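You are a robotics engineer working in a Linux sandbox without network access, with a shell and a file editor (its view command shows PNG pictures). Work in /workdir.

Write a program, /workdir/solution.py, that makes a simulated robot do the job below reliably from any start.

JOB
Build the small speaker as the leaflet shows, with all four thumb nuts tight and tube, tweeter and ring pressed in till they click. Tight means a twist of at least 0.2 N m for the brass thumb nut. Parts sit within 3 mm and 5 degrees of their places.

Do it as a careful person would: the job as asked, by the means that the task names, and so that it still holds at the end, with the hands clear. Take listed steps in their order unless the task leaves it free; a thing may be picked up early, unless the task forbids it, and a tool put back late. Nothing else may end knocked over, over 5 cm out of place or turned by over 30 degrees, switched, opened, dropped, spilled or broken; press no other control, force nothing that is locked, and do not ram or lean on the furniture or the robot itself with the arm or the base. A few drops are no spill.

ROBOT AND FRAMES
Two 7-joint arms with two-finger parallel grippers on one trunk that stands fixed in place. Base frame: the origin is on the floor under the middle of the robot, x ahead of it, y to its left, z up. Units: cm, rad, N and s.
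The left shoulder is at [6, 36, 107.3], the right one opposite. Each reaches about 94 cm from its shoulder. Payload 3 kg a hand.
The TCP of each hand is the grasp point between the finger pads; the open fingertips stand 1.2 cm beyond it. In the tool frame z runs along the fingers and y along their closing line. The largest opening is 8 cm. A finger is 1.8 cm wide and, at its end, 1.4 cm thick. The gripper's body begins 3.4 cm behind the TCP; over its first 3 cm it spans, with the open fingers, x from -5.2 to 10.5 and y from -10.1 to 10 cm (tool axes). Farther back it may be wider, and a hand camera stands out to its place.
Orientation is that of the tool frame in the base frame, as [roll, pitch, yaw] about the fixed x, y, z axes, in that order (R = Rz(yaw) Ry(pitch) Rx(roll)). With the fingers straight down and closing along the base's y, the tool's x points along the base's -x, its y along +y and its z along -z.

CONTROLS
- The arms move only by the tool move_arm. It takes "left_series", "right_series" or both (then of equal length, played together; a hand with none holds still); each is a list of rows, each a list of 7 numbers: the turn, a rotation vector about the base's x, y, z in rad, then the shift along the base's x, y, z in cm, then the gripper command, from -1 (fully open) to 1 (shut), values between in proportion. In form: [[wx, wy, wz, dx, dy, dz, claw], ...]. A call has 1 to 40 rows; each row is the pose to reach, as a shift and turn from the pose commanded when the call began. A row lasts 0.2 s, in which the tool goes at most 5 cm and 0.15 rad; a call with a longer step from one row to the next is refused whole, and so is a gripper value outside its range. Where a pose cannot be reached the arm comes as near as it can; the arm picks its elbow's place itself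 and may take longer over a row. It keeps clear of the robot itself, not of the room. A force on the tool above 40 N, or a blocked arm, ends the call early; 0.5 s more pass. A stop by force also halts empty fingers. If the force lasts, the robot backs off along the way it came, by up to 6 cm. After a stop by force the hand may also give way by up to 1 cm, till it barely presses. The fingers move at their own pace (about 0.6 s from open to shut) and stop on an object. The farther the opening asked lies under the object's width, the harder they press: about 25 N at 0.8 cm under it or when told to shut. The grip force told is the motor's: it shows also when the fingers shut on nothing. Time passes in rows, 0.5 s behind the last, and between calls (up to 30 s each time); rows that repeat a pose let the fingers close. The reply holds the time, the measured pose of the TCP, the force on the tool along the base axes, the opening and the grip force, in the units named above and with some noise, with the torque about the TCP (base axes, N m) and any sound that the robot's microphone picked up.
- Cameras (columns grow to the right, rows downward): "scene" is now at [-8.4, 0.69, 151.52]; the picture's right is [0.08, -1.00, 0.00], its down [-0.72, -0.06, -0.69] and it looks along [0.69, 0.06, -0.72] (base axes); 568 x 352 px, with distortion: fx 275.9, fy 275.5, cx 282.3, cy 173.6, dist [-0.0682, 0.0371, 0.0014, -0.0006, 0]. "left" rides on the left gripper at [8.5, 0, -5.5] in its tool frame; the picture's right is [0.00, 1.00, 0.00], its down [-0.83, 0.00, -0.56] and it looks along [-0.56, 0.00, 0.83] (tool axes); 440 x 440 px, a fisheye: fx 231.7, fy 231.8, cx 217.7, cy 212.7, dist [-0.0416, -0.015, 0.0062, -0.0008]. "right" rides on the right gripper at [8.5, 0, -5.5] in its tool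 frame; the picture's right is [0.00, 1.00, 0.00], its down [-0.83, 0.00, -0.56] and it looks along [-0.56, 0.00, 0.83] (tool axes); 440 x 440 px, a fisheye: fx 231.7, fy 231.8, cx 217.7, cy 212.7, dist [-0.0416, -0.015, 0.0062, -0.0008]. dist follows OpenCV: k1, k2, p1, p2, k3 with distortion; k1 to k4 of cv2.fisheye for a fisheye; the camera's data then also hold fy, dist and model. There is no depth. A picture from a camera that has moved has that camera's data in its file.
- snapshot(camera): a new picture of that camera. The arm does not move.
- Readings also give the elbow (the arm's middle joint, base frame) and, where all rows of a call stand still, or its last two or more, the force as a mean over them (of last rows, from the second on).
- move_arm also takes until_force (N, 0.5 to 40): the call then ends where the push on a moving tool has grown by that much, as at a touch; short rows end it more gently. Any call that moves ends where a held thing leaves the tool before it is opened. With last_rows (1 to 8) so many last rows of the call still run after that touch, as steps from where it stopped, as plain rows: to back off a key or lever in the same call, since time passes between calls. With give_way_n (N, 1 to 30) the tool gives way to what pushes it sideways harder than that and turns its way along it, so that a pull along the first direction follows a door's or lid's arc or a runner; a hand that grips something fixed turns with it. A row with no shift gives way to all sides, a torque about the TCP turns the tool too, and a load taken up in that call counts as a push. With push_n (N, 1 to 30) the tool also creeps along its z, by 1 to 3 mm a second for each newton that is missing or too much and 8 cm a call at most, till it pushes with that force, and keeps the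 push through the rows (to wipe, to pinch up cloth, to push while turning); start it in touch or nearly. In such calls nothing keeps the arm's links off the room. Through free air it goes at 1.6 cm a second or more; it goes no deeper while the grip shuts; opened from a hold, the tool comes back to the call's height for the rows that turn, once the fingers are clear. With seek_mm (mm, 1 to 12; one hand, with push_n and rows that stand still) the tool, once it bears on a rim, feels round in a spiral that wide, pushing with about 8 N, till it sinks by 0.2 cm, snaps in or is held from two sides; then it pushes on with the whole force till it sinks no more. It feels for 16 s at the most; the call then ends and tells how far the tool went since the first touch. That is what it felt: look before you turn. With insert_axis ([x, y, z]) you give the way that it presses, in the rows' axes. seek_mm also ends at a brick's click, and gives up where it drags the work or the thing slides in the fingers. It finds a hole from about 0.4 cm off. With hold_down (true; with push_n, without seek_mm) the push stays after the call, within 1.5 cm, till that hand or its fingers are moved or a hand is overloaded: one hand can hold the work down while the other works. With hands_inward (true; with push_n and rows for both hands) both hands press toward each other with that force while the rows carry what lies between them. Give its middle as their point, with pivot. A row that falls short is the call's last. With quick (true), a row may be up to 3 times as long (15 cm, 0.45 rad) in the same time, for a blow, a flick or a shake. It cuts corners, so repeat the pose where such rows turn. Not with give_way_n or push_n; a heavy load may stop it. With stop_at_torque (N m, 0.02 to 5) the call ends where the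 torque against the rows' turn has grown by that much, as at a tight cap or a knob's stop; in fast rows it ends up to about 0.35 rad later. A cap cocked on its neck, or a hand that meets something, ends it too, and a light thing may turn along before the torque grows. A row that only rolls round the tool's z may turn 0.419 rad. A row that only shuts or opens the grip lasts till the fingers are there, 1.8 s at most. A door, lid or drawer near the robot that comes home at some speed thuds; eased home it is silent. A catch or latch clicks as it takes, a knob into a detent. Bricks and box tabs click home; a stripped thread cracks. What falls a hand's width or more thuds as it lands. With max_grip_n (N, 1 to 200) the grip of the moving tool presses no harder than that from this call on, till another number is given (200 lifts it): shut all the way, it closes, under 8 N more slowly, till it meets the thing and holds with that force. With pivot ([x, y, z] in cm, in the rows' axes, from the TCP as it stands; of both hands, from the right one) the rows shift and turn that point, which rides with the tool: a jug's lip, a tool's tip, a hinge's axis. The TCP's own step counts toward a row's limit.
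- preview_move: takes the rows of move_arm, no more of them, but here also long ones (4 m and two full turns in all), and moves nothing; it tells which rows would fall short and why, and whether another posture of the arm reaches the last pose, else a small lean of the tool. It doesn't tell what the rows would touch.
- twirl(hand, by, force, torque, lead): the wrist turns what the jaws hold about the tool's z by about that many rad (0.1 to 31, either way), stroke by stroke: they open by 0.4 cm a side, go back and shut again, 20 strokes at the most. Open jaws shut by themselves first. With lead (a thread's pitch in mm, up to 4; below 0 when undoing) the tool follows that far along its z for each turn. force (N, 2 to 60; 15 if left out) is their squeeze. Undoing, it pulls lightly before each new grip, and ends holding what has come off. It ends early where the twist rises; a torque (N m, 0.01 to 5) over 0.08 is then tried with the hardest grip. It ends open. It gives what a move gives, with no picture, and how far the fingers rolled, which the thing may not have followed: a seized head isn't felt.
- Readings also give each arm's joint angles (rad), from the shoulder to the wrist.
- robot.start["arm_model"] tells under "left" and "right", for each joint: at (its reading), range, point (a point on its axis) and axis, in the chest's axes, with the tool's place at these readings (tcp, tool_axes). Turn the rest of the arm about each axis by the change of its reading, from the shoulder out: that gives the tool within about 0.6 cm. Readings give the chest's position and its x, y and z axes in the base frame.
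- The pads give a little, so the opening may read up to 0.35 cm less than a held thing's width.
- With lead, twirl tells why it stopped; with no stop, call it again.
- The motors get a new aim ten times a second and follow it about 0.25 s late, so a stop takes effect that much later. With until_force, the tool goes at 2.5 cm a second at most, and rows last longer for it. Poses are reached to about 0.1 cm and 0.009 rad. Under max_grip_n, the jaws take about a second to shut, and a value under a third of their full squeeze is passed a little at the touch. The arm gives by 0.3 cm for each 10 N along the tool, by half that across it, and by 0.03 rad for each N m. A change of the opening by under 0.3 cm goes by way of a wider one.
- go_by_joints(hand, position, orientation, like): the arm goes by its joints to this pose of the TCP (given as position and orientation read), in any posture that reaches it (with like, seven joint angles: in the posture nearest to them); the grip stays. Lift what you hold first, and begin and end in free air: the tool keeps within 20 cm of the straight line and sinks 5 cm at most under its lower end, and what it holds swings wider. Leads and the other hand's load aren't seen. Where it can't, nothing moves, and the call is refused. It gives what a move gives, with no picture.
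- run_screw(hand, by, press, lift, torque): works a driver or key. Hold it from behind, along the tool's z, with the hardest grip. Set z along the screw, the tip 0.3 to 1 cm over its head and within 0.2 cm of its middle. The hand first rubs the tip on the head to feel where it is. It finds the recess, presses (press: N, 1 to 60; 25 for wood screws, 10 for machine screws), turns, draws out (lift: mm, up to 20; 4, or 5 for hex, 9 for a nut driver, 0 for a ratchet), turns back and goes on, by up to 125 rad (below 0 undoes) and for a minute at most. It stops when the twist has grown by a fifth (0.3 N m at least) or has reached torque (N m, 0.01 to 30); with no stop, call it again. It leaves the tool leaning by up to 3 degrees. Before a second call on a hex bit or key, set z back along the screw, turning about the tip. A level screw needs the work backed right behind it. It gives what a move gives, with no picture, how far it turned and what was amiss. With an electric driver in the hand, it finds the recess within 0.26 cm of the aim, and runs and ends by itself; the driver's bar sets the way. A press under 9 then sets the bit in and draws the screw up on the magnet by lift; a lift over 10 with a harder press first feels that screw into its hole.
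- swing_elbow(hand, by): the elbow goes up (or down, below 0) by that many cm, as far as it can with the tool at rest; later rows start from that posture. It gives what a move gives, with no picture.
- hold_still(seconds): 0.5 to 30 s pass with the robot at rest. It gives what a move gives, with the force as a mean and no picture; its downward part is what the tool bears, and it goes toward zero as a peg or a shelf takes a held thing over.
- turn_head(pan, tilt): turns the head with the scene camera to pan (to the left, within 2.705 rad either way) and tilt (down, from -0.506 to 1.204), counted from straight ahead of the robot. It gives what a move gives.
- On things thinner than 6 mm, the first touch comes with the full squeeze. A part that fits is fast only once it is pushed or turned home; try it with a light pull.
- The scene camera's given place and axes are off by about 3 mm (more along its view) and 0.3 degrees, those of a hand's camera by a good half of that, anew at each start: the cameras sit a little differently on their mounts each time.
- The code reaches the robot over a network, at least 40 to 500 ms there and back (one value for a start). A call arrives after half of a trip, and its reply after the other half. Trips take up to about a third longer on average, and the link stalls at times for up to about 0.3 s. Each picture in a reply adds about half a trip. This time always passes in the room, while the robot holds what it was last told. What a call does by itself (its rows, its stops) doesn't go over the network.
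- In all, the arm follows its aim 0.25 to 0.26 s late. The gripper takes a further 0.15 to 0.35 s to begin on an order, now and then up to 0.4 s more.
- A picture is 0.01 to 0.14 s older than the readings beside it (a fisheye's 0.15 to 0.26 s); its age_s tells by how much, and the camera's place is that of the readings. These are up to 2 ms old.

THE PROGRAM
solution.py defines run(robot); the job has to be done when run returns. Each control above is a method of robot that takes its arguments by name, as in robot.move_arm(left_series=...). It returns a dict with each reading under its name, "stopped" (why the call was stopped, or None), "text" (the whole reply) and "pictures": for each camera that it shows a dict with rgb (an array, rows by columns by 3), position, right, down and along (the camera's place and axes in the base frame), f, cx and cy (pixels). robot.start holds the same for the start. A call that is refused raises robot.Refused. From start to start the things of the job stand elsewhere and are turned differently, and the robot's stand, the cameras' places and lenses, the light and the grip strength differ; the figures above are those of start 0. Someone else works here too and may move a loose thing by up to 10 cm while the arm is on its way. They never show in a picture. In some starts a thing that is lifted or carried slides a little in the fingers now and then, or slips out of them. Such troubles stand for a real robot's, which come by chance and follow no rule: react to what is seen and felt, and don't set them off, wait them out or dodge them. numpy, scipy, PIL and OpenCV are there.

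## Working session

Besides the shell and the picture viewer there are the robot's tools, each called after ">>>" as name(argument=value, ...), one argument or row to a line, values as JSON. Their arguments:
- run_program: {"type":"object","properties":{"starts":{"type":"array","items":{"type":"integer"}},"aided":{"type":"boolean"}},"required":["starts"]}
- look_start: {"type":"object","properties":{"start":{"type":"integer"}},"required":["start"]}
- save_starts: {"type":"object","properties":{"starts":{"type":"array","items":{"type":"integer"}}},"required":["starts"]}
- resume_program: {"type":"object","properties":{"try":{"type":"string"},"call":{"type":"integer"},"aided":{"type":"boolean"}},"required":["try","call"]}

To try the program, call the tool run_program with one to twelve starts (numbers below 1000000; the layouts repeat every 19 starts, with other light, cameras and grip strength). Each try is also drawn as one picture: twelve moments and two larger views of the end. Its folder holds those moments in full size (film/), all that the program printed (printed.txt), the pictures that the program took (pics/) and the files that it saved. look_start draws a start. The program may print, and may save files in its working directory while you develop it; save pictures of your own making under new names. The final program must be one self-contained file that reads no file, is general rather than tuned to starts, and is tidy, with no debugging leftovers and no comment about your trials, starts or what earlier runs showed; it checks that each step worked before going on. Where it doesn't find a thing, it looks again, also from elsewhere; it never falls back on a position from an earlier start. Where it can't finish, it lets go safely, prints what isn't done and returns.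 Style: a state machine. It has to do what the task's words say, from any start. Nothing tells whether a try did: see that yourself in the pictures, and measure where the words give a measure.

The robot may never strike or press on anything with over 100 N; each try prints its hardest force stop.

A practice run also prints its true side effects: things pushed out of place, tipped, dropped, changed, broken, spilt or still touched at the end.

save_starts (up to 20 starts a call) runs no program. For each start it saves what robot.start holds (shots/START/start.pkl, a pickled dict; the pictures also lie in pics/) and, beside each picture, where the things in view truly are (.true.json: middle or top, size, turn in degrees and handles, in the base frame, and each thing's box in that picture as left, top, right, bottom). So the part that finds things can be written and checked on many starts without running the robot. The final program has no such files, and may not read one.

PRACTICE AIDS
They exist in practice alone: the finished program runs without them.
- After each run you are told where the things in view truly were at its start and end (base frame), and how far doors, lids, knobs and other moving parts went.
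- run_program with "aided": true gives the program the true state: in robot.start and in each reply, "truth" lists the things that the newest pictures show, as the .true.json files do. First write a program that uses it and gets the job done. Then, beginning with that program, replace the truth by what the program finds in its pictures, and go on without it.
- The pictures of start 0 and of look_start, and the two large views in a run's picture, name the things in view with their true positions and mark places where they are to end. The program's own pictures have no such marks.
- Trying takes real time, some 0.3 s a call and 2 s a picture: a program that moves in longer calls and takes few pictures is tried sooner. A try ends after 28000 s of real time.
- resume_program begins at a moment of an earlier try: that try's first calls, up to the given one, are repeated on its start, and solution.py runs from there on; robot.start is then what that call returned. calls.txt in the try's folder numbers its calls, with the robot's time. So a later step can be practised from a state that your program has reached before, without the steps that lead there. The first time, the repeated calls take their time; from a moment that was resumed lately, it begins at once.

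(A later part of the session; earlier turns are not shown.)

```bash
cd /workdir; wc -l dev/src/*.py; cat dev/src/80_job.py
```

```text
  103 dev/src/10_geometry.py
  185 dev/src/20_solids.py
  169 dev/src/30_views.py
  149 dev/src/40_fit.py
  163 dev/src/50_search.py
  155 dev/src/60_arms.py
  214 dev/src/70_bench.py
  273 dev/src/75_plans.py
  561 dev/src/80_job.py
 1972 total
# ---------------------------------------------------------------- the job, as a state machine

SEATED, TIGHT = 0.12, 0.27  # N m at which a nut bears on the woofer, and at which it counts as tight
THREAD_PITCH = 0.1
PATIENCE = 10  # troubles borne on one step
CLICKING = (TUBE, TWEETER, RING)


class Job:
    """Each state is a method that does one thing, checks it, and returns the next state or raises Trouble."""

    def __init__(self, robot):
        self.robot = robot
        self.readings = {**robot.start, "clicks": 0}
        self.arms = [Arm(robot, self.readings, side) for side in ("right", "left")]
        self.bench = Bench()
        self.planner = Planner(self.bench, self.arms)
        self.step = self.part = self.grasp = self.goal = None
        self.begin_step()

    def begin_step(self):
        self.troubles = self.rounds = self.searches = self.tries = self.nudges = 0
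        self.failed_grasps = []
        self.waiting = []
        self.readings["clicks"] = 0

    def run(self):
        state = self.find_bench
        while state:
            try:
                state = state()
            except (Trouble, self.robot.Refused) as trouble:
                print(f"{self.step.title if self.step else 'start'}: {trouble}")
                self.troubles += 1
                if state in (self.locate, self.pick) and self.grasp:
                    self.failed_grasps.append(self.grasp)
                state = self.recover if self.troubles <= PATIENCE else self.finish if state != self.finish else None
        undone = [step.title for step in self.bench.steps if not step.done]
        print("Not done: " + ", ".join(undone) if undone else "The speaker is built.")

    # ---- moving and looking

    @property
    def place(self):
        return self.bench.cabinet @ self.step.place

    def use(self, arm):
        if arm is not self.arm:
            self.park()
            self.arm = arm

    def park(self):
        self.travel(self.arm.rest)

    def travel(self, goal, rest=0):
        """Go over everything to the goal, and by feel where it lies close to something."""
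        arm = self.arm
        waypoints = route(arm, goal, self.bench.terrain())
        high = waypoints[-1].p[2] > goal.p[2] + 0.1
        if arm.move(*waypoints, rest=0 if high else rest) or high and arm.feel(goal):
            raise Trouble("the hand met something on its way")

    def look_from(self, pose):
        self.arm.opening = 8.0
        self.travel(pose, rest=2)
        return self.arm.look()

    def look_at(self, target, offset, turns):
        """Pictures of the target, one for each of these turns of the hand."""
        terrain, arm = self.bench.terrain(), self.arm
        return [self.look_from(vantage(arm, target, arm.bearing(target) - arm.sign * (t + np.array([0, 0.3, -0.3])),
                                       terrain, offset)) for t in turns]

    def nearest_arm(self, point):
        return min(self.arms, key=lambda arm: norm(point - arm.shoulder) - 4 * (arm is self.arm))

    def sight_cabinet(self, views):
        """Bring the cabinet's pose up to date; False if the pictures don't show it where it was."""
        bench, arm = self.bench, self.arm
        others = bench.loose_bodies() + ([(arm.load.kind.solid, views[-1].tool @ arm.held)] if arm.load else [])
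        riders = [(solid, place) for solid, place in bench.fittings if solid is not PAD]
        pose = fit(bench.housing, bench.cabinet, views, others, ON_GROUND, (9, 5, 2.5, 2), riders)
        if edge_support(bench.housing, pose, views, others + [(solid, pose @ place) for solid, place in riders]) < 0.3:
            return False
        bench.cabinet = pose.levelled().at_height(bench.cabinet.p[2])
        return True

    def sight_load(self, view):
        """Bring up to date how the load sits in the fingers."""
        solid, before = self.arm.load.kind.solid, view.tool @ self.arm.held
        spin = 0.05 if solid is BOARD else 0.01
        sag = 0.02 * (solid is BAFFLE)
        firm = stiffness((0.2, 0.03, 0.01 + 5 * sag), (0.002 + sag, 0.002 + sag, spin), view.tool.R)
        slack = stiffness((0.5, 0.03, 0.5), (0.005, 0.25, 3 * spin), view.tool.R)
        best = Sighting(solid, fit(solid, before, [view], belief=firm), [view])
        slips = [(0, 0)] if best.good else itertools.product((0, 0.4), (0, 0.2, -0.2, 0.45, -0.45))
        starts = [view.tool @ PINCH @ Pose(UP * z, turn(EY * a)) @ PINCH.inverse() @ self.arm.held for z, a in slips]
        slid = max((Sighting(solid, fit(solid, start, [view], belief=slack, reaches=(9, 5, 3, 2)), [view])
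                    for start in starts), key=lambda sighting: sighting.edges + sighting.colour)
        if slid.edges + slid.colour > best.edges + best.colour + 0.15:
            best = slid
        self.arm.held = view.tool.inverse() @ best.pose

    def let_go(self, play):
        """Open the fingers by this much; the load is then a loose part again."""
        arm = self.arm
        if arm.load:
            arm.load.pose = arm.pose @ arm.held
            arm.load = None
        arm.grip(arm.gap + play)

    # ---- states: getting to know the bench

    def find_bench(self):
        for arm in self.arms[::-1]:
            arm.move(arm.pose.at_height(max(arm.pose.p[2], 100)), arm.rest)
        for gaze in (None, (0, 0.8), (0.3, 0.9), (-0.3, 0.9), (0, 0.55), (0, 1.1)):
            if gaze:
                self.arm.call("turn_head", pan=gaze[0], tilt=gaze[1])
            if self.bench.find_from_afar(View(self.robot.snapshot(camera="scene")["pictures"]["scene"], Camera())):
                return self.survey
        raise Trouble("the cabinet and the baffle are not in sight")

    def calibrate_camera(self):
        """Learn how this arm's camera sits from pictures of the baffle and the cabinet, and find both more exactly."""
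        arm, bench = self.arm, self.bench
        baffle = bench.loose("baffle")[0]
        views = []
        for yaw, lean, eye in ((0, 0.3, (-17, 3, 17)), (0, -0.45, (0, 0, 21)), (-1.3, -0.2, (-2, 6, 21)),
                               (-2.6, -0.2, (6, 3, 22)), (-0.5, 0, (6, 0, 24))):
            pose = Pose(R=turn(UP * yaw * arm.sign) @ turn(-EY * lean) @ DOWN)
            pose = pose.shifted(baffle.pose.p + np.multiply(eye, (1, arm.sign, 1)) - pose(CAMERA_MOUNT.p))
            views.append(self.look_from(arm.within_reach(pose)))
        seen = best_pose(BAFFLE, [baffle.pose.R, baffle.pose.R @ turn(UP * math.pi)], baffle.pose.p, views[1:4],
                         radius=2, heights=(-1.6, -0.8, 0, 0.8), belief=LEVEL)
        drift = seen.pose.p - baffle.pose.p
        cabinet = fit(CABINET, bench.cabinet.shifted(drift), views, belief=ON_GROUND, reaches=(8, 4))
        cabinet, pose = calibrate(arm.camera, views, [(CABINET, cabinet), (BAFFLE, seen.pose)])
        if min(edge_support(BAFFLE, pose, [view]) for view in views[:4]) < 0.4:
            arm.camera.seat = Pose()
            raise Trouble("the pictures of the baffle disagree")
        balance(arm.camera, views, pose)
        bench.mat = bench.mat.shifted(cabinet.p - bench.cabinet.p)
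        bench.cabinet, baffle.pose = cabinet, pose

    def survey_views(self, variant):
        """Pictures of this arm's side of the table, each variant from other places."""
        arm = self.arm
        spots = [(-4.5, 20), (4.5, 33), (-4.5, 44), (-13.5, 33)] + [(-13, 6), (9, 10)] * (variant > 0)
        yaw = -arm.sign * (0, 0.9, -0.5, 1.8)[variant % 4]
        return [self.look_from(arm.within_reach(tool_pose(self.bench.mat([x, y * arm.sign, 26 - 2 * (variant % 3)]), yaw)))
                for x, y in spots]

    def survey(self):
        bench = self.bench
        views, levels = [], []
        for arm in self.arms:
            self.use(arm)
            self.calibrate_camera()
            levels.append(bench.cabinet.p[2])
            views += self.survey_views(0)
        bench.cabinet = bench.cabinet.levelled().at_height(np.mean(levels))
        bench.mat = fit(MAT, bench.mat.at_height(np.mean(levels)), views, bench.bodies(), ON_GROUND)
        bench.find_parts(views, bench.mat.p, TABLE, KINDS.values())
        return self.choose

    def find_cabinet(self):
        """The cabinet is not where it was: look for it from the head."""
        bench = self.bench
        self.travel(self.arm.rest.at_height(bench.mat.p[2] + 22))
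        view = View(self.robot.snapshot(camera="scene")["pictures"]["scene"], Camera())
        seen = sweep(bench.housing, bench.cabinet, [view])
        if seen.edges > 0.3:
            bench.cabinet = seen.pose.at_height(bench.cabinet.p[2])
        raise Trouble("the cabinet had to be looked for")

    def search(self):
        """Look for a missing part: where it was last, then all over the table."""
        bench, part = self.bench, self.part
        if part.last_seen is not None:
            spot, part.last_seen = part.last_seen, None
            spot = np.append(spot[:2], bench.terrain().height(spot, 1.5))
            self.use(self.nearest_arm(spot))
            views = self.look_at(spot, (5, 0, 16), (-0.5, 0.7))
            self.sight_cabinet(views)
            fallen_in = Sighting(part.kind.solid, self.place, views, bench.bodies())
            if part.kind is self.step.kind and fallen_in.good:
                part.pose = self.place
            elif part.kind.solid is BAFFLE:
                seen = sweep(BAFFLE, Pose(spot + UP * 0.4, bench.cabinet.R), views, bench.bodies())
                part.pose = seen.pose if seen.fair else None
            for on_top in (False, True):
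                bench.find_parts(views, spot, 15, [part.kind], on_top)
            return self.choose
        self.searches += 1
        for arm in sorted(self.arms, key=lambda arm: arm is not self.arm):
            self.use(arm)
            views = self.survey_views(self.searches)
            for on_top in (False, True):
                bench.find_parts(views, bench.mat.p, TABLE + 6 * (self.searches > 1), [part.kind], on_top)
            if part.pose:
                return self.choose
        self.troubles += 2
        raise Trouble(f"a {part.kind.name} is nowhere to be seen")

    # ---- states: taking a part

    def plan_grasp(self, favourite=None):
        self.grasp = self.planner.grasp(self.part, None if self.waiting else self.step, favourite, self.failed_grasps,
                                        [grasp.part for grasp in self.waiting])
        return self.grasp

    def choose(self):
        """Go for the part of the next step, or for what has to be moved out of its way."""
        self.step = next((step for step in self.bench.steps if not step.done), None)
        self.rounds += 1
        if not self.step or self.rounds > 2 * PATIENCE:
            return self.finish
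        self.part = self.bench.part_for(self.step)
        if not self.part.pose:
            return self.search
        self.waiting = []
        while self.plan_grasp() and self.grasp.blockers:
            self.waiting.append(self.grasp)
            self.part = self.grasp.blockers[0]
        return self.slide_cabinet if self.grasp and not self.grasp.ready else self.locate

    def slide_cabinet(self):
        """Draw the cabinet over the mat, into reach or out of the hand's way."""
        bench, shift = self.bench, self.grasp.shift
        arm, grip, opening = max(self.planner.handles(), key=lambda handle: min(
            handle[0].spare_reach((bench.cabinet @ handle[1]).shifted(by)) for by in (0, shift)))
        self.use(arm)
        arm.opening = opening
        self.travel((bench.cabinet @ grip).shifted(UP * 4), rest=2)
        if not self.sight_cabinet([arm.look()]):
            return self.find_cabinet
        goal = bench.cabinet @ grip
        arm.move(goal.shifted(UP * 2), pace=1)
        arm.feel(goal)
        if norm(arm.pose.p - goal.p) > 0.3:
            raise Trouble("the fingers missed their hold on the cabinet")
        arm.grip(0)
        if arm.gap > 0.7:
            arm.move(arm.pose.shifted(shift), pace=0.6)
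            bench.cabinet = bench.cabinet.shifted(flat(arm.pose.p - goal.p))
        arm.grip(arm.gap + 0.7)
        arm.move(arm.pose.shifted(UP * 2), arm.pose.shifted(UP * 6), pace=1.5, rest=1)
        return self.choose if self.sight_cabinet([arm.look()]) else self.find_cabinet

    def sight_part(self, views):
        """Bring the part's pose up to date; False if the last picture doesn't show it there."""
        part, solid = self.part, self.part.kind.solid
        others = self.bench.bodies(part)
        seen = Sighting(solid, fit(solid, part.pose, views, others, reaches=(9, 5, 3, 2)), views, others)
        if not seen.good or seen.pose.tilt > 0.3 and len(views) < 3:
            foot = np.append(part.pose(solid.middle)[:2], part.pose(solid.creases[0])[:, 2].min())
            seen = max(seen, identify(part.kind, foot, views, others), key=lambda sighting: sighting.score)
        last = Sighting(solid, seen.pose, views[-1:], others)
        if not seen.fair or last.shown > 0.4 and (last.colour < 0.55 or last.edges < 0.2):
            part.last_seen, part.pose = part.pose.p, None
            return False
        part.pose = self.bench.settle(part, seen, views)
        return True

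    def next_in_place(self):
        """The state that goes on with the part where it lies; None if it has to be picked up."""
        part, solid = self.part, self.part.kind.solid
        off = self.place.inverse() @ part.pose
        if solid is NUT and norm(flat(off.p)) < 0.35 and off.tilt < 0.15 and off.p[2] < 0.5:
            self.goal = tool_pose(self.place(UP * off.p[2] + self.step.kind.grip.p))
            return self.reach_nut
        if solid is PAD and self.bench.carries(part) and off(solid.middle)[2] < 2.3:
            return self.nudge_pad
        if self.step.misfit(self.bench.cabinet, part.pose) < 1:
            return self.press if solid in CLICKING else self.check
        return None

    def locate(self):
        """Look at the part from close by, last from where the hand goes in."""
        part, grasp = self.part, self.grasp
        top = part.pose(part.kind.solid.middle) + UP * part.kind.solid.middle[2]
        self.use(grasp.arm if grasp else self.nearest_arm(top))
        arm = self.arm
        if grasp:
            yaws = arm.lean_and_yaw(grasp.pose)[1] + np.array([0.9, -0.9, 1.4, -1.4, 0.55, -0.55]) * arm.sign
            views = [self.look_from(vantage(arm, top, yaws, self.bench.terrain(), (2, 0, 7)))]
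            views.append(self.look_from(grasp.approach))
        else:
            views = self.look_at(top, (3, 0, 8), (-0.5, 0.6))
        for _ in range(3):
            if not self.sight_part(views):
                raise Trouble(f"the {part.kind.name} is not where it was")
            if not self.waiting and self.next_in_place():
                return self.next_in_place()
            grasp = self.plan_grasp(grasp)
            if not grasp:
                raise Trouble(f"the {part.kind.name} cannot be gripped as it lies")
            if not grasp.ready:
                return self.choose
            if norm(grasp.arm.pose.p - grasp.approach.p) < 1.5 and grasp.arm.pose.angle_to(grasp.pose) < 0.3:
                break
            self.use(grasp.arm)
            views.append(self.look_from(grasp.approach))
        return self.pick

    def pick(self):
        arm, part, grasp = self.arm, self.part, self.grasp
        arm.opening = grasp.opening
        arm.move(grasp.approach.toward(grasp.pose, 0.4), pace=1.2)
        if arm.feel(grasp.pose):
            arm.move(arm.pose.shifted(UP * 0.06))
        miss = arm.pose.local(grasp.pose.p)
        if norm(miss) > 0.4 or arm.pose.angle_to(grasp.pose) > 0.05:
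            raise Trouble(f"the fingers did not get around the {part.kind.name}")
        arm.grip(0)
        if not -0.45 < arm.gap - grasp.width < 0.25:
            raise Trouble(f"the fingers did not shut on the {part.kind.name} as planned")
        arm.load, arm.held, part.pose = part, grasp.held.shifted(miss * [1, 0, 1]), None
        self.tries = 0
        arm.move(arm.pose.shifted(UP * 2), pace=0.8)
        return self.carry if grasp.direct else self.set_down

    def set_down(self):
        """Stand the load on a free spot, to be taken anew."""
        arm, part = self.arm, self.arm.load
        self.sight_load(arm.look())
        goal = (self.planner.set_down_pose(arm, self.grasp.taker, self.waiting) or self.planner.set_down_pose(arm, arm, [])
                or self.grasp.pose)
        self.travel(goal.shifted(UP * 1.6))
        arm.feel(goal.shifted(-UP * 0.4), pace=0.3, force=3)
        self.let_go(1.5)
        if part.pose.tilt < 0.5:
            part.pose = part.pose.levelled().at_height(self.bench.mat.p[2])
        arm.move(arm.pose.shifted(UP - 2 * arm.pose.axis), pace=0.8)
        return self.choose

    # ---- states: fitting a part

    def carry(self):
        """Hold the part just above its place and line it up by sight; the baffle is first tipped to see past it."""
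        arm, kind = self.arm, self.step.kind
        above = UP * (kind.entry + 0.9)
        if kind.solid is BAFFLE:
            self.travel(seat(arm, kind, self.place, arm.held).shifted(UP * 12).turned(-EY * 0.6), rest=2)
            if not self.sight_cabinet([arm.look()]):
                return self.find_cabinet
        for _ in range(3):
            self.travel(seat(arm, kind, self.place, arm.held).shifted(above), rest=2)
            view = arm.look()
            self.sight_load(view)
            if kind.solid is not BAFFLE and not self.sight_cabinet([view]):
                return self.find_cabinet
            self.goal = seat(arm, kind, self.place, arm.held).shifted(arm.pose.p - view.tool.p)
            lean = norm(arm.lean_and_yaw(self.goal)[0])
            if kind.solid in (BOARD, NUT) and (lean > 0.05 or abs(arm.held.p[0]) > 0.4) or lean > 0.25:
                return self.set_down
            if norm(flat(self.goal.p - arm.pose.p)) < 0.7 and arm.pose.angle_to(self.goal) < 0.06:
                arm.move(self.goal.shifted(above - UP * 0.4), pace=0.5)
                return {PAD: self.lay_in, NUT: self.start_nut}.get(kind.solid, self.insert)
        raise Trouble("the part could not be lined up")

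    def lower(self, goal, slack):
        """Lower the load by feel till it is within the slack of the goal, or clicks; True if it got there."""
        arm = self.arm
        sought = False
        for _ in range(6):
            before = arm.pose.p[2]
            arm.feel(goal.shifted(-UP * slack), pace=0.5 if before > goal.p[2] + 4.5 else 0.3)
            if arm.pose.p[2] < goal.p[2] + slack or self.readings["clicks"] > 0:
                return True
            if before - arm.pose.p[2] < 0.1:
                if sought:
                    return False
                arm.move(arm.pose, rest=1, push_n=5, seek_mm=3)
                goal, sought = Pose(arm.pose.p, goal.R).at_height(goal.p[2]), True
        return False

    def lay_in(self):
        """The end wall leaves the fingers no room near the floor, so a pad is let go as low as they get."""
        goal = self.goal.at_height(self.bench.cabinet.p[2] + RIM - 0.4)
        self.arm.feel(goal)
        if self.arm.pose.p[2] > goal.p[2] + 0.6:
            raise Trouble("the pad caught on something")
        self.let_go(0.4)
        return self.check

    def nudge_pad(self):
        """Draw a pad over the cabinet's floor toward its place, under the fingertips."""
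        self.use(self.nearest_arm(self.place.p))
        arm = self.arm
        arm.opening = 0.8
        path = self.planner.drag_path(arm, self.part, self.place)
        self.nudges += 1
        if not path or self.nudges > PATIENCE:
            raise Trouble("the pad cannot be drawn to its place")
        self.travel(path[0].shifted(UP * 0.7))
        arm.feel(path[0].shifted(-UP * 0.4), pace=0.15, force=1.5)
        if abs(arm.pose.p[2] - path[0].p[2]) > 0.35:
            raise Trouble("the fingertips missed the pad")
        arm.move(*[pose.at_height(arm.aim.p[2] - 0.08) for pose in path], pace=0.15, push_n=2)
        arm.move(arm.pose.shifted(UP), pace=0.5)
        self.part.pose = path[-1] @ path[0].inverse() @ self.part.pose
        return self.check

    def insert(self):
        solid = self.step.kind.solid
        if not (self.lower(self.goal.shifted(UP * 0.6), 0.15) if solid is RING else self.lower(self.goal, 0.4)):
            raise Trouble("the part does not go down into its place")
        self.let_go(0.8)
        return self.press if solid in CLICKING else self.check

    def touch_home(self, step, force):
        """Press a clicking part with the fingertips; a tweeter under its ring is held by the flange instead."""
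        arm, kind = self.arm, step.kind
        covered = kind.solid is TWEETER and self.step.kind.solid is RING
        top, arm.opening = {TUBE: (4.47, 2.2), TWEETER: (2.45, 3.0), RING: (1.28, 3.2)}[kind.solid]
        if covered:
            top, arm.opening = 1.85, 5.6
        goal = tool_pose(self.bench.cabinet(step.place.p + UP * (top + 1.2)), self.bench.cabinet.yaw)
        self.travel(goal.shifted(UP * 3.6))
        if covered:
            arm.feel(goal)
            arm.grip(0, max_grip_n=10)
            if self.readings["clicks"] < 1:
                arm.feel(goal.shifted(-UP * 0.4), pace=0.1, force=force)
            arm.grip(5.6, max_grip_n=200)
        else:
            arm.feel(goal.shifted(UP * 0.8))
            arm.feel(goal.shifted(-UP * (0.3 + 0.05 * force)), pace=0.15, force=force)
        arm.move(arm.pose.shifted(UP * 3.5), pace=1)

    def press(self):
        """Press the part in till it clicks; if a catch pops open meanwhile, press the parts before it again too."""
        steps = [step for step in self.bench.steps[::-1] if step.kind.solid in CLICKING and (step.done or step is self.step)]
        self.arm.move(self.arm.pose.shifted(UP * 2.5), pace=1)
        for force, step in itertools.product((4, 7, 12), steps):
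            if self.readings["clicks"] > 0:
                break
            self.touch_home(step, force)
        if self.readings["clicks"] < 1:
            raise Trouble("no click was heard")
        return self.check

    def start_nut(self):
        """Set the nut on its stud, turn it into the thread under a light push, and try it with a pull."""
        arm = self.arm
        if not self.lower(self.goal.shifted(UP * (STUD_TOP - 0.35 - self.step.place.p[2])), 0.25):
            raise Trouble("the nut does not find its stud")
        axis = Pose(arm.pose(arm.held.p))
        arm.move(*[axis @ standing([0, 0, 0], -a) @ axis.inverse() @ arm.pose for a in np.linspace(0, 2 * ROLL, 20)[1:]], push_n=4)
        self.goal = tool_pose(arm.pose(arm.held.p * [1, 1, 0]), arm.lean_and_yaw(arm.pose)[1])
        if not arm.feel(arm.pose.shifted(UP * 0.9), pace=0.1, force=8) or arm.pose.p[2] > self.goal.p[2] + 0.25:
            raise Trouble("the nut did not catch its thread")
        self.let_go(0.9)
        arm.move(self.goal)
        return self.spin_nut

    def reach_nut(self):
        """Put the open fingers around a nut that is on its thread already."""
        self.use(self.nearest_arm(self.goal.p))
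        self.arm.opening = self.step.kind.width + 0.9
        self.travel(self.goal)
        return self.spin_nut

    def wind_back(self, yaw):
        """Open the fingers and turn them back around the nut, to this yaw from the wrist's middle."""
        arm = self.arm
        arm.opening = self.step.kind.width + 0.9
        shift = self.goal.p - arm.aim.p
        back = arm.lean_and_yaw(arm.aim)[1] - arm.middle_yaw(self.goal.p) - yaw
        arm.play([arm.row(), arm.row(shift=shift), *arm.roll_rows(back, shift=shift)], max_grip_n=200)

    def spin_nut(self):
        """Run the nut down in long strokes, with a grip so light that it slips before the thread is strained."""
        arm, kind = self.arm, self.step.kind
        lowest = self.place(kind.grip.p)[2]
        for _ in range(11):
            self.goal = self.goal.at_height(max(lowest, self.goal.p[2] - THREAD_PITCH * ROLL / math.pi))
            self.wind_back(ROLL)
            arm.opening = 0
            stopped = arm.play([arm.row(), *arm.roll_rows(2 * ROLL)], max_grip_n=15, stop_at_torque=SEATED)["stopped"]
            if abs(arm.gap - kind.width) > 0.4:
                raise Trouble("the nut is not between the fingers")
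            if stopped:
                return self.tighten
        raise Trouble("the nut does not come to bear")

    def tighten(self):
        """Turn the nut slowly, with the full grip, till it has stood up to the twist three times."""
        arm = self.arm
        stops = 0
        for _ in range(4):
            self.wind_back(1.5)
            arm.grip(0)
            while stops < 3 and "torque" in str(arm.play(arm.roll_rows(1.25, step=0.07), stop_at_torque=TIGHT)["stopped"]):
                stops += 1
            if stops == 3:
                arm.grip(self.step.kind.width + 0.9)
                self.part.pose = self.place
                return self.check
        raise Trouble("the nut did not come tight")

    def check(self):
        """See that the part sits in its place."""
        bench, part, arm = self.bench, self.part, self.arm
        solid = part.kind.solid
        top = self.place(UP * solid.high[2])
        yaw = arm.lean_and_yaw(arm.pose)[1]
        arm.move(arm.pose.at_height(max(arm.pose.p[2] + 1, top[2] + 2.5, bench.cabinet.p[2] + RIM + 1.5)), pace=1.5)
        views = [self.look_from(vantage(arm, top, (yaw, 0), bench.terrain(), (7.5 if solid is PAD else 3, 0, 8)))]
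        self.sight_cabinet(views)
        others = bench.bodies(part)
        seen = Sighting(solid, fit(solid, self.place, views, others, ON_GROUND, (9, 5, 3, 2)), views, others)
        if (seen.good or solid is PAD and seen.edges > 0.4 and seen.colour > 0.85) and (
                solid is PAD or self.step.misfit(bench.cabinet, seen.pose) < 1):
            part.pose = seen.pose
        else:
            views += self.look_at(top, (5, 0, 9), (0.9,))
            self.sight_cabinet(views)
            part.pose = part.pose if self.nudges else self.place
            if not self.sight_part(views):
                raise Trouble("the part is not to be seen in its place")
        misfit = self.step.misfit(bench.cabinet, part.pose)
        if misfit > min(1, 0.65 + 0.1 * self.nudges) and self.next_in_place() == self.nudge_pad:
            return self.nudge_pad
        if misfit > 1:
            raise Trouble("the part does not sit in its place")
        self.step.done = True
        bench.parts.remove(part)
        self.begin_step()
        return self.choose

    # ---- states: trouble and the end

    def recover(self):
        """Get clear; then try again with the load, or begin the step anew."""
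        arm = self.arm
        if not self.step:
            return self.find_bench
        if not arm.load and arm.opening < 1:
            arm.grip(arm.gap + 0.8, max_grip_n=200)
        if arm.load and arm.feel(arm.pose.shifted(UP * 1.5), force=7):
            self.let_go(0.8)
        arm.move(arm.pose.shifted(UP * 3), pace=1)
        self.tries += 1
        if arm.load:
            return self.carry if self.grasp.direct and self.tries < 3 else self.set_down
        return self.choose

    def finish(self):
        if self.arm.load:
            self.set_down()
        if self.bench.mat:
            self.let_go(0.5)
            self.park()


def run(robot):
    Job(robot).run()
```

```bash
cd /workdir; cat dev/src/60_arms.py dev/src/70_bench.py
```

```text
# ---------------------------------------------------------------- the arms

REACH = 71.2  # cm from the shoulder to the wrist, a little short of the stretched arm
GIVE = 0.05  # cm that the tool gives along its axis for each N
ROLL = 2.45  # rad that the last joint is asked to turn to either side


class Trouble(Exception):
    """A step did not go as it should."""


def tool_pose(p, yaw=0.0, lean=(0, 0, 0)):
    """Fingers down, turned by yaw, then leaned by a level rotation vector."""
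    return Pose(p, turn(lean) @ turn(UP * yaw) @ DOWN)


class Arm:
    """One arm with its gripper and its camera."""

    def __init__(self, robot, readings, side):
        self.robot = robot
        self.readings = readings
        self.side = side
        self.sign = 1 if side == "left" else -1
        self.shoulder = np.array([6.0, 36.0 * self.sign, 107.3])
        self.camera = Camera()
        self.opening = 8.0
        self.load = None
        self.held = None
        self.rest = tool_pose([42, 40 * self.sign, 108])
        self.aim = self.pose
        self.doubt = 0.5

    @property
    def pose(self):
        roll, pitch, yaw = self.readings[self.side + "_orientation"]
        return Pose(self.readings[self.side + "_position"], turn(UP * yaw) @ turn(EY * pitch) @ turn(EX * roll))

    @property
    def gap(self):
        return self.readings[self.side + "_finger_gap"]

    @property
    def force(self):
        return np.array(self.readings[self.side + "_force"], float)

    def call(self, control, **arguments):
        reply = getattr(self.robot, control)(**arguments)
        self.readings.update((key, value) for key, value in reply.items() if key != "pictures")
        sounds = str(reply.get("heard", ""))
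        self.readings["clicks"] += sounds.count("snap") - sounds.count("pop")
        if control == "move_arm":
            self.follow_aim(np.array(arguments[self.side + "_series"])[:, :6], reply["stopped"], arguments)
        if self.load and (self.gap < self.load.kind.width - 0.7 or "left the tool" in str(reply.get("stopped"))):
            part, self.load = self.load, None
            part.last_seen = self.pose.p
            raise Trouble(f"the {part.kind.name} slipped out of the fingers")
        return reply

    def follow_aim(self, rows, stopped, options):
        """Keep track of the commanded pose: rows count from it, and the measured pose scatters about it."""
        pose = self.pose
        steps = np.vstack(np.linspace(np.vstack([0 * rows[0], rows[:-1]]), rows, 16)) if stopped else rows[-1:]
        aim = min((self.aim.turned(step[:3]).shifted(step[3:]) for step in steps), key=pose.distance_to)
        if "push_n" in options:
            aim = aim.shifted(aim.axis * (aim.local(pose.p)[2] + GIVE * max(0, -self.force @ aim.axis)))
        if "seek_mm" in options or "now the measured" in str(stopped) or pose.distance_to(aim) > 0.7:
            aim, self.doubt = pose, 0.5
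        elif rows.any() and not stopped and norm(self.force) < 2.5:
            aim, self.doubt = aim.toward(pose, self.doubt), max(0.12, self.doubt / (1 + self.doubt))
        self.aim = aim

    def lean_and_yaw(self, pose):
        """The tool's lean, and its yaw as the wrist has to turn for it."""
        lean = swing(-UP, pose.axis)
        middle = -0.95 * self.sign
        return lean, middle + wrap(Pose(R=turn(-lean) @ pose.R @ DOWN).yaw - middle)

    def wrist(self, pose):
        """The place of the wrist's joint, which lies beside the tool's axis, toward the shoulder."""
        back = pose.p - 20.7 * pose.axis
        return back + 8.8 * unit((self.shoulder - back) @ (np.eye(3) - np.outer(pose.axis, pose.axis)))

    def spare_reach(self, pose):
        return REACH - np.linalg.norm(self.wrist(pose) - self.shoulder, axis=-1)

    def bearing(self, point):
        return math.atan2(point[1] - self.shoulder[1], point[0] - self.shoulder[0])

    def middle_yaw(self, point):
        """The tool's yaw at this point when the last joint stands in the middle of its range."""
        return self.bearing(point) - self.sign * math.pi / 4

    def reaches(self, pose):
        lean, yaw = self.lean_and_yaw(pose)
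        return self.spare_reach(pose) > 0 and abs(yaw - self.middle_yaw(pose.p)) < ROLL + 0.2 - 0.7 * norm(lean)

    def within_reach(self, pose):
        while self.spare_reach(pose) < 1 and norm(flat(self.shoulder - pose.p)) > 30:
            pose = pose.shifted(unit(flat(self.shoulder - pose.p)))
        return pose

    def way(self, start, goals, pace=4.0):
        """Poses from the start through the goals, one for each row."""
        poses = []
        for a, b in zip([start, *goals], goals):
            (lean_a, yaw_a), (lean_b, yaw_b) = self.lean_and_yaw(a), self.lean_and_yaw(b)
            angle = norm(lean_b - lean_a) + abs(yaw_b - yaw_a)
            count = max(1, math.ceil(max(norm(b.p - a.p) / pace, angle / min(0.14, pace / 8)) - 0.01))
            poses += [tool_pose(a.p + (b.p - a.p) * s, yaw_a + (yaw_b - yaw_a) * s, lean_a + (lean_b - lean_a) * s)
                      for s in np.arange(1, count + 1) / count]
        return poses

    def row(self, rotation=(0, 0, 0), shift=(0, 0, 0)):
        return [float(value) for value in (*rotation, *shift, 1 - self.opening / 4)]

    def rows(self, poses):
        """As many of the poses as one call takes."""
        start = self.aim
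        near = itertools.takewhile(lambda pose: start.angle_to(pose) < 2.9, poses[:40])
        return [self.row(turn_of(pose.R @ start.R.T), pose.p - start.p) for pose in near]

    def play(self, rows, **options):
        return self.call("move_arm", **{self.side + "_series": rows}, **options)

    def move(self, *goals, pace=4.0, rest=0, **options):
        """Go through the goals; gives why the move was stopped, or None."""
        poses = self.way(self.aim, goals, pace)
        poses += poses[-1:] * rest
        while True:
            rows = self.rows(poses)
            stopped = self.play(rows, **options)["stopped"]
            if not stopped and "push_n" not in options and self.pose.distance_to(poses[len(rows) - 1]) > 1:
                raise Trouble("the arm fell short of its goal")
            poses = self.way(self.aim, poses[len(rows):], pace)
            if stopped or not poses:
                return stopped

    def feel(self, goal, pace=0.5, force=4):
        """Go toward the goal till something is touched."""
        return self.move(goal, pace=pace, until_force=force)

    def roll_rows(self, angle, step=0.4, shift=(0, 0, 0)):
        """Rows that turn the upright tool by this angle, clockwise as seen from above."""
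        count = math.ceil(abs(angle) / step)
        return [self.row(-UP * angle * (k + 1) / count, shift) for k in range(count)]

    def grip(self, opening, **options):
        self.opening = min(8.0, max(0.0, opening))
        self.play([self.row()], **options)

    def look(self):
        return View(self.call("snapshot", camera=self.side)["pictures"][self.side], self.camera, self.gap)


# ---------------------------------------------------------------- what is known of the bench

class Terrain:
    """The heights of the table and of the given bodies, on a grid in the frame of the mat."""

    CELL = 0.25
    HALF = np.array([50.0, 65.0])

    def __init__(self, mat, bodies):
        self.mat = mat
        x, y = np.meshgrid(*(np.arange(-h, h, self.CELL, np.float32) for h in self.HALF), indexing="ij")
        leaflet = np.clip((x - MAT.high[0] - 3.5) * 2, 0, 29) * (abs(y) < 24)
        heights = (mat.p[2] + MAT.low[2] + leaflet).astype(np.float32)
        for solid, pose in [(MAT, mat), *bodies]:
            cells = self._cells(pose(list(itertools.product(*zip(solid.low, solid.high)))))
            patch = tuple(slice(c.min(), c.max() + 1) for c in cells)
            eye = pose(solid.middle) + UP * 500
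            rays = unit(mat(np.c_[x[patch].ravel(), y[patch].ravel(), 0 * x[patch].ravel()]) - eye)
            tops = eye[2] + rays[:, 2] * solid.cast(pose.local(eye), rays @ pose.R)[0]
            heights[patch] = np.maximum(heights[patch], tops.reshape(x[patch].shape))
        self.maps = {0: heights}

    def _cells(self, points):
        places = np.clip(self.mat.local(points)[..., :2] + self.HALF, 0, 2 * self.HALF - self.CELL)
        return tuple(np.moveaxis(np.round(places / self.CELL).astype(int), -1, 0))

    def height(self, points, margin=0.0):
        """The highest ground within the margin of each point; with a margin below 0, the lowest."""
        cells = round(margin / self.CELL)
        if cells not in self.maps:
            disc = cv2.getStructuringElement(cv2.MORPH_ELLIPSE, (2 * abs(cells) + 1,) * 2)
            self.maps[cells] = (cv2.dilate if cells > 0 else cv2.erode)(self.maps[0], disc)
        return self.maps[cells][self._cells(points)]

    def room(self, points, margin):
        return (points[..., 2] - self.height(points, margin)).min(-1)

    def grid(self, middle, half, cell):
        """Points on the ground about the middle."""
        runs = (np.arange(-h, h + cell / 2, cell) for h in np.broadcast_to(half, 2))
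        points = middle + np.stack(np.meshgrid(*runs, [0.0], indexing="ij"), -1)[:, :, 0] @ self.mat.R.T
        points[..., 2] = self.height(points)
        return points


class Part:
    """A loose part; its pose is None while it has not been found."""

    def __init__(self, kind):
        self.kind = kind
        self.pose = None
        self.last_seen = None


class Step:
    """A step of the leaflet: a kind of part and its place in the cabinet's frame."""

    def __init__(self, name, x, y, z):
        self.kind = KINDS[name]
        self.place = Pose([x, y, z])
        self.done = False
        self.title = " ".join([["right", "left"][y > 0]] * (y != 0) + [["front", "rear"][x > 0]] * (name == "nut") + [name])

    def misfit(self, cabinet, pose):
        """How far a part at this pose is from its place: 1 at 3 mm or at 5 degrees."""
        off = (cabinet @ self.place).inverse() @ pose
        middle = self.kind.solid.middle
        angle = max(off.tilt, 0 if self.kind.round else abs(wrap(off.yaw, self.kind.period)))
        return max(norm(off(middle) - middle) / 0.3, angle / math.radians(5))


def leaflet():
    bays = (BAY_Y, -BAY_Y)
    return [Step("board", 0, 0, 1.6), *[Step("pad", 0, y, FLOOR) for y in bays], Step("baffle", 0, 0, RIM),
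            *[Step("gasket", 0, -y, 8.9) for y in bays], *[Step("woofer", 0, y, 5.83) for y in bays],
            *[Step("nut", -x, -y, 10.08) for x, y in STUDS], Step("tube", TUBE_X, 0, 5.3),
            Step("tweeter", TWEETER_X, 0, 7.3), Step("ring", TWEETER_X, 0, 9.82)]


CLOSED_CABINET = Solid(
    *CABINET.shapes[:2], *[(*shape[:4], shape[4] + RIM, shape[5] + RIM, *shape[6:]) for shape in BAFFLE.shapes[:5]],
    *[rod(STEEL, 0.3, RIM, STUD_TOP, x, y) for x, y in STUDS], step=0.4)
TABLE = np.array([24.0, 49.0])  # how far from the mat's middle parts are looked for
ON_GROUND = stiffness((1.0, 1.0, 0.001), (0.0001, 0.0001, 0.3))


class Bench:
    """The mat, the cabinet with what has been fitted, and the loose parts."""

    def __init__(self):
        self.mat = None
        self.cabinet = None
        self.steps = leaflet()
        self.parts = [Part(step.kind) for step in self.steps]

    def loose(self, name):
        return [part for part in self.parts if part.kind.name == name]

    def part_for(self, step):
        """A part for this step: one that is still to be found, else the outermost on the step's side."""
        return min(self.loose(step.kind.name),
                   key=lambda part: -self.cabinet.local(part.pose.p)[1] * step.place.p[1] if part.pose else -np.inf)

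    @property
    def closed(self):
        return not self.loose("baffle")

    @property
    def housing(self):
        return CLOSED_CABINET if self.closed else CABINET

    @property
    def fittings(self):
        """(solid, place) of the fitted parts that show."""
        inside = (BOARD, PAD, BAFFLE) if self.closed else ()
        return [(step.kind.solid, step.place) for step in self.steps if step.done and step.kind.solid not in inside]

    def loose_bodies(self, *without):
        return [(part.kind.solid, part.pose) for part in self.parts if part.pose and part not in without]

    def bodies(self, *without):
        """(solid, pose) of the housing, of the fitted parts, and of the loose ones but for those given."""
        return ([(self.housing, self.cabinet)] + [(solid, self.cabinet @ place) for solid, place in self.fittings]
                + self.loose_bodies(*without))

    def carries(self, part):
        """Whether the part lies in or on the cabinet."""
        return (abs(self.cabinet.local(part.pose(part.kind.solid.middle))) < CABINET.high)[:2].all()

    def terrain(self, *without):
        return Terrain(self.mat, self.bodies(*without))

    def find_from_afar(self, view):
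        """Find the baffle by its two large holes, then the cabinet and the mat; False if they don't show."""
        found = []
        grey = view.rgb.min(2)
        for level in range(70, 220, 20):
            contours, tree = cv2.findContours((grey > level).astype(np.uint8), cv2.RETR_CCOMP, cv2.CHAIN_APPROX_NONE)
            holes = [(cv2.moments(c), tree[0, k, 3]) for k, c in enumerate(contours) if tree[0, k, 3] >= 0]
            holes = [(view.rays([m["m10"] / m["m00"], m["m01"] / m["m00"]]), k) for m, k in holes if 35 < m["m00"] < 500]
            for (a, j), (b, k) in itertools.combinations(holes, 2):
                a, b = a / -a[2], b / -b[2]
                depth = 2 * BAY_Y / norm(a - b)
                if j == k and 40 < depth < 120:
                    middle = view.pose.p + depth * (a + b) / 2 - UP * BAFFLE.high[2]
                    pose = standing(middle, wrap(math.atan2(b[0] - a[0], a[1] - b[1]), math.pi))
                    pose = fit(BAFFLE, pose, [view], belief=LEVEL)
                    found.append((edge_support(BAFFLE, pose, [view]), pose))
        support, baffle = max(found, key=lambda pair: pair[0], default=(0, None))
        if support < 0.45:
            return False
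        others = [(BAFFLE, baffle)]
        turns = [baffle.R @ turn(UP * a) for a in (-0.15, 0, 0.15)]
        for solid, behind in ((CABINET, (15, 21)), (MAT, (5, 12))):
            best = max((best_pose(solid, turns, baffle([x, y, solid.low[2] - MAT.high[2]]), [view], others, radius=5,
                                  heights=(0,), keep=1, belief=ON_GROUND, grain=0.7) for x in behind for y in (-6, 0, 6)),
                       key=lambda sighting: sighting.score)
            if best.edges < 0.3:
                return False
            others.append((solid, best.pose))
        self.loose("baffle")[0].pose, self.cabinet, self.mat = (pose for _, pose in others)
        return True

    def settle(self, part, sighting, views):
        """The part's pose, laid flat on the ground below it where the pictures allow that."""
        solid, pose = part.kind.solid, sighting.pose
        if pose.tilt > 2.4 and part.kind.colour in (RED, BLUE):
            pose = pose @ Pose(UP * solid.high[2], turn(EX * math.pi))
        if 0.3 < pose.tilt < math.pi - 0.3:
            return pose
        R = pose.turned(swing(pose.axis, UP * np.sign(pose.axis[2]))).R
        ground = self.terrain(part)
        outline = resting(solid, R, flat(sighting.middle))(solid.creases[0])
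        rise = ground.height(outline) - outline[:, 2]
        even = np.ptp(ground.height(outline)) < 0.1
        best, least = pose, sighting.score - abs(sighting.score) * (0.2 if even else 0.04)
        for z in {round(float(rise.max()), 2), round(float(ground.height(sighting.middle)), 2)}:
            lying = resting(solid, R, np.append(sighting.middle[:2], z))
            level = Sighting(solid, fit(solid, lying, views, self.bodies(part), ON_GROUND), views, self.bodies(part))
            if level.score > least:
                best, least = level.pose, level.score
        return best

    def hints(self, kind, views, middle, half, on_top):
        """Spots worth a closer look: beside the known things or, with on_top, also on the cabinet and the baffle."""
        bodies = self.bodies()
        small = [part.pose for part in self.parts if part.kind.solid is not BAFFLE]
        ground = Terrain(self.mat, [(solid, pose) for solid, pose in bodies if on_top and pose not in small])
        grid = ground.grid(middle, half, 0.5)
        open_ground = np.ones(grid.shape[:2], bool)
        for solid, pose in bodies:
            if not on_top or pose in small or solid is kind.solid:
                open_ground &= (abs(pose.local(grid) - solid.middle) > solid.high - solid.middle + [0.4, 0.4, 2]).any(2)
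        return blobs(kind, views, grid, open_ground, bodies)

    def find_parts(self, views, middle, half, kinds, on_top=False):
        """Look in the views for the missing parts of these kinds, up to half from the middle."""
        for kind in kinds:
            missing = [part for part in self.loose(kind.name) if not part.pose]
            if not missing:
                continue
            others = self.bodies()
            found = []
            for spot in self.hints(kind, views, middle, half, on_top)[:len(missing) + (3 if kind.colour in VIVID else 10)]:
                near = sorted((view for view in views if view.shows(spot[None] + UP, others)[0]),
                              key=lambda view: norm(view.pose.p - spot))
                if near and sum(sighting.good for sighting, _ in found) < len(missing):
                    sighting = identify(kind, spot, near[:3], others, thorough=False)
                    if sighting.fair and all(norm(sighting.middle - s.middle) > 0.8 * kind.width for s, _ in found):
                        found.append((sighting, sighting.edges + sighting.colour))
            for part, (sighting, _) in zip(missing, sorted(found, key=lambda pair: -pair[1])):
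                part.pose = sighting.pose
```

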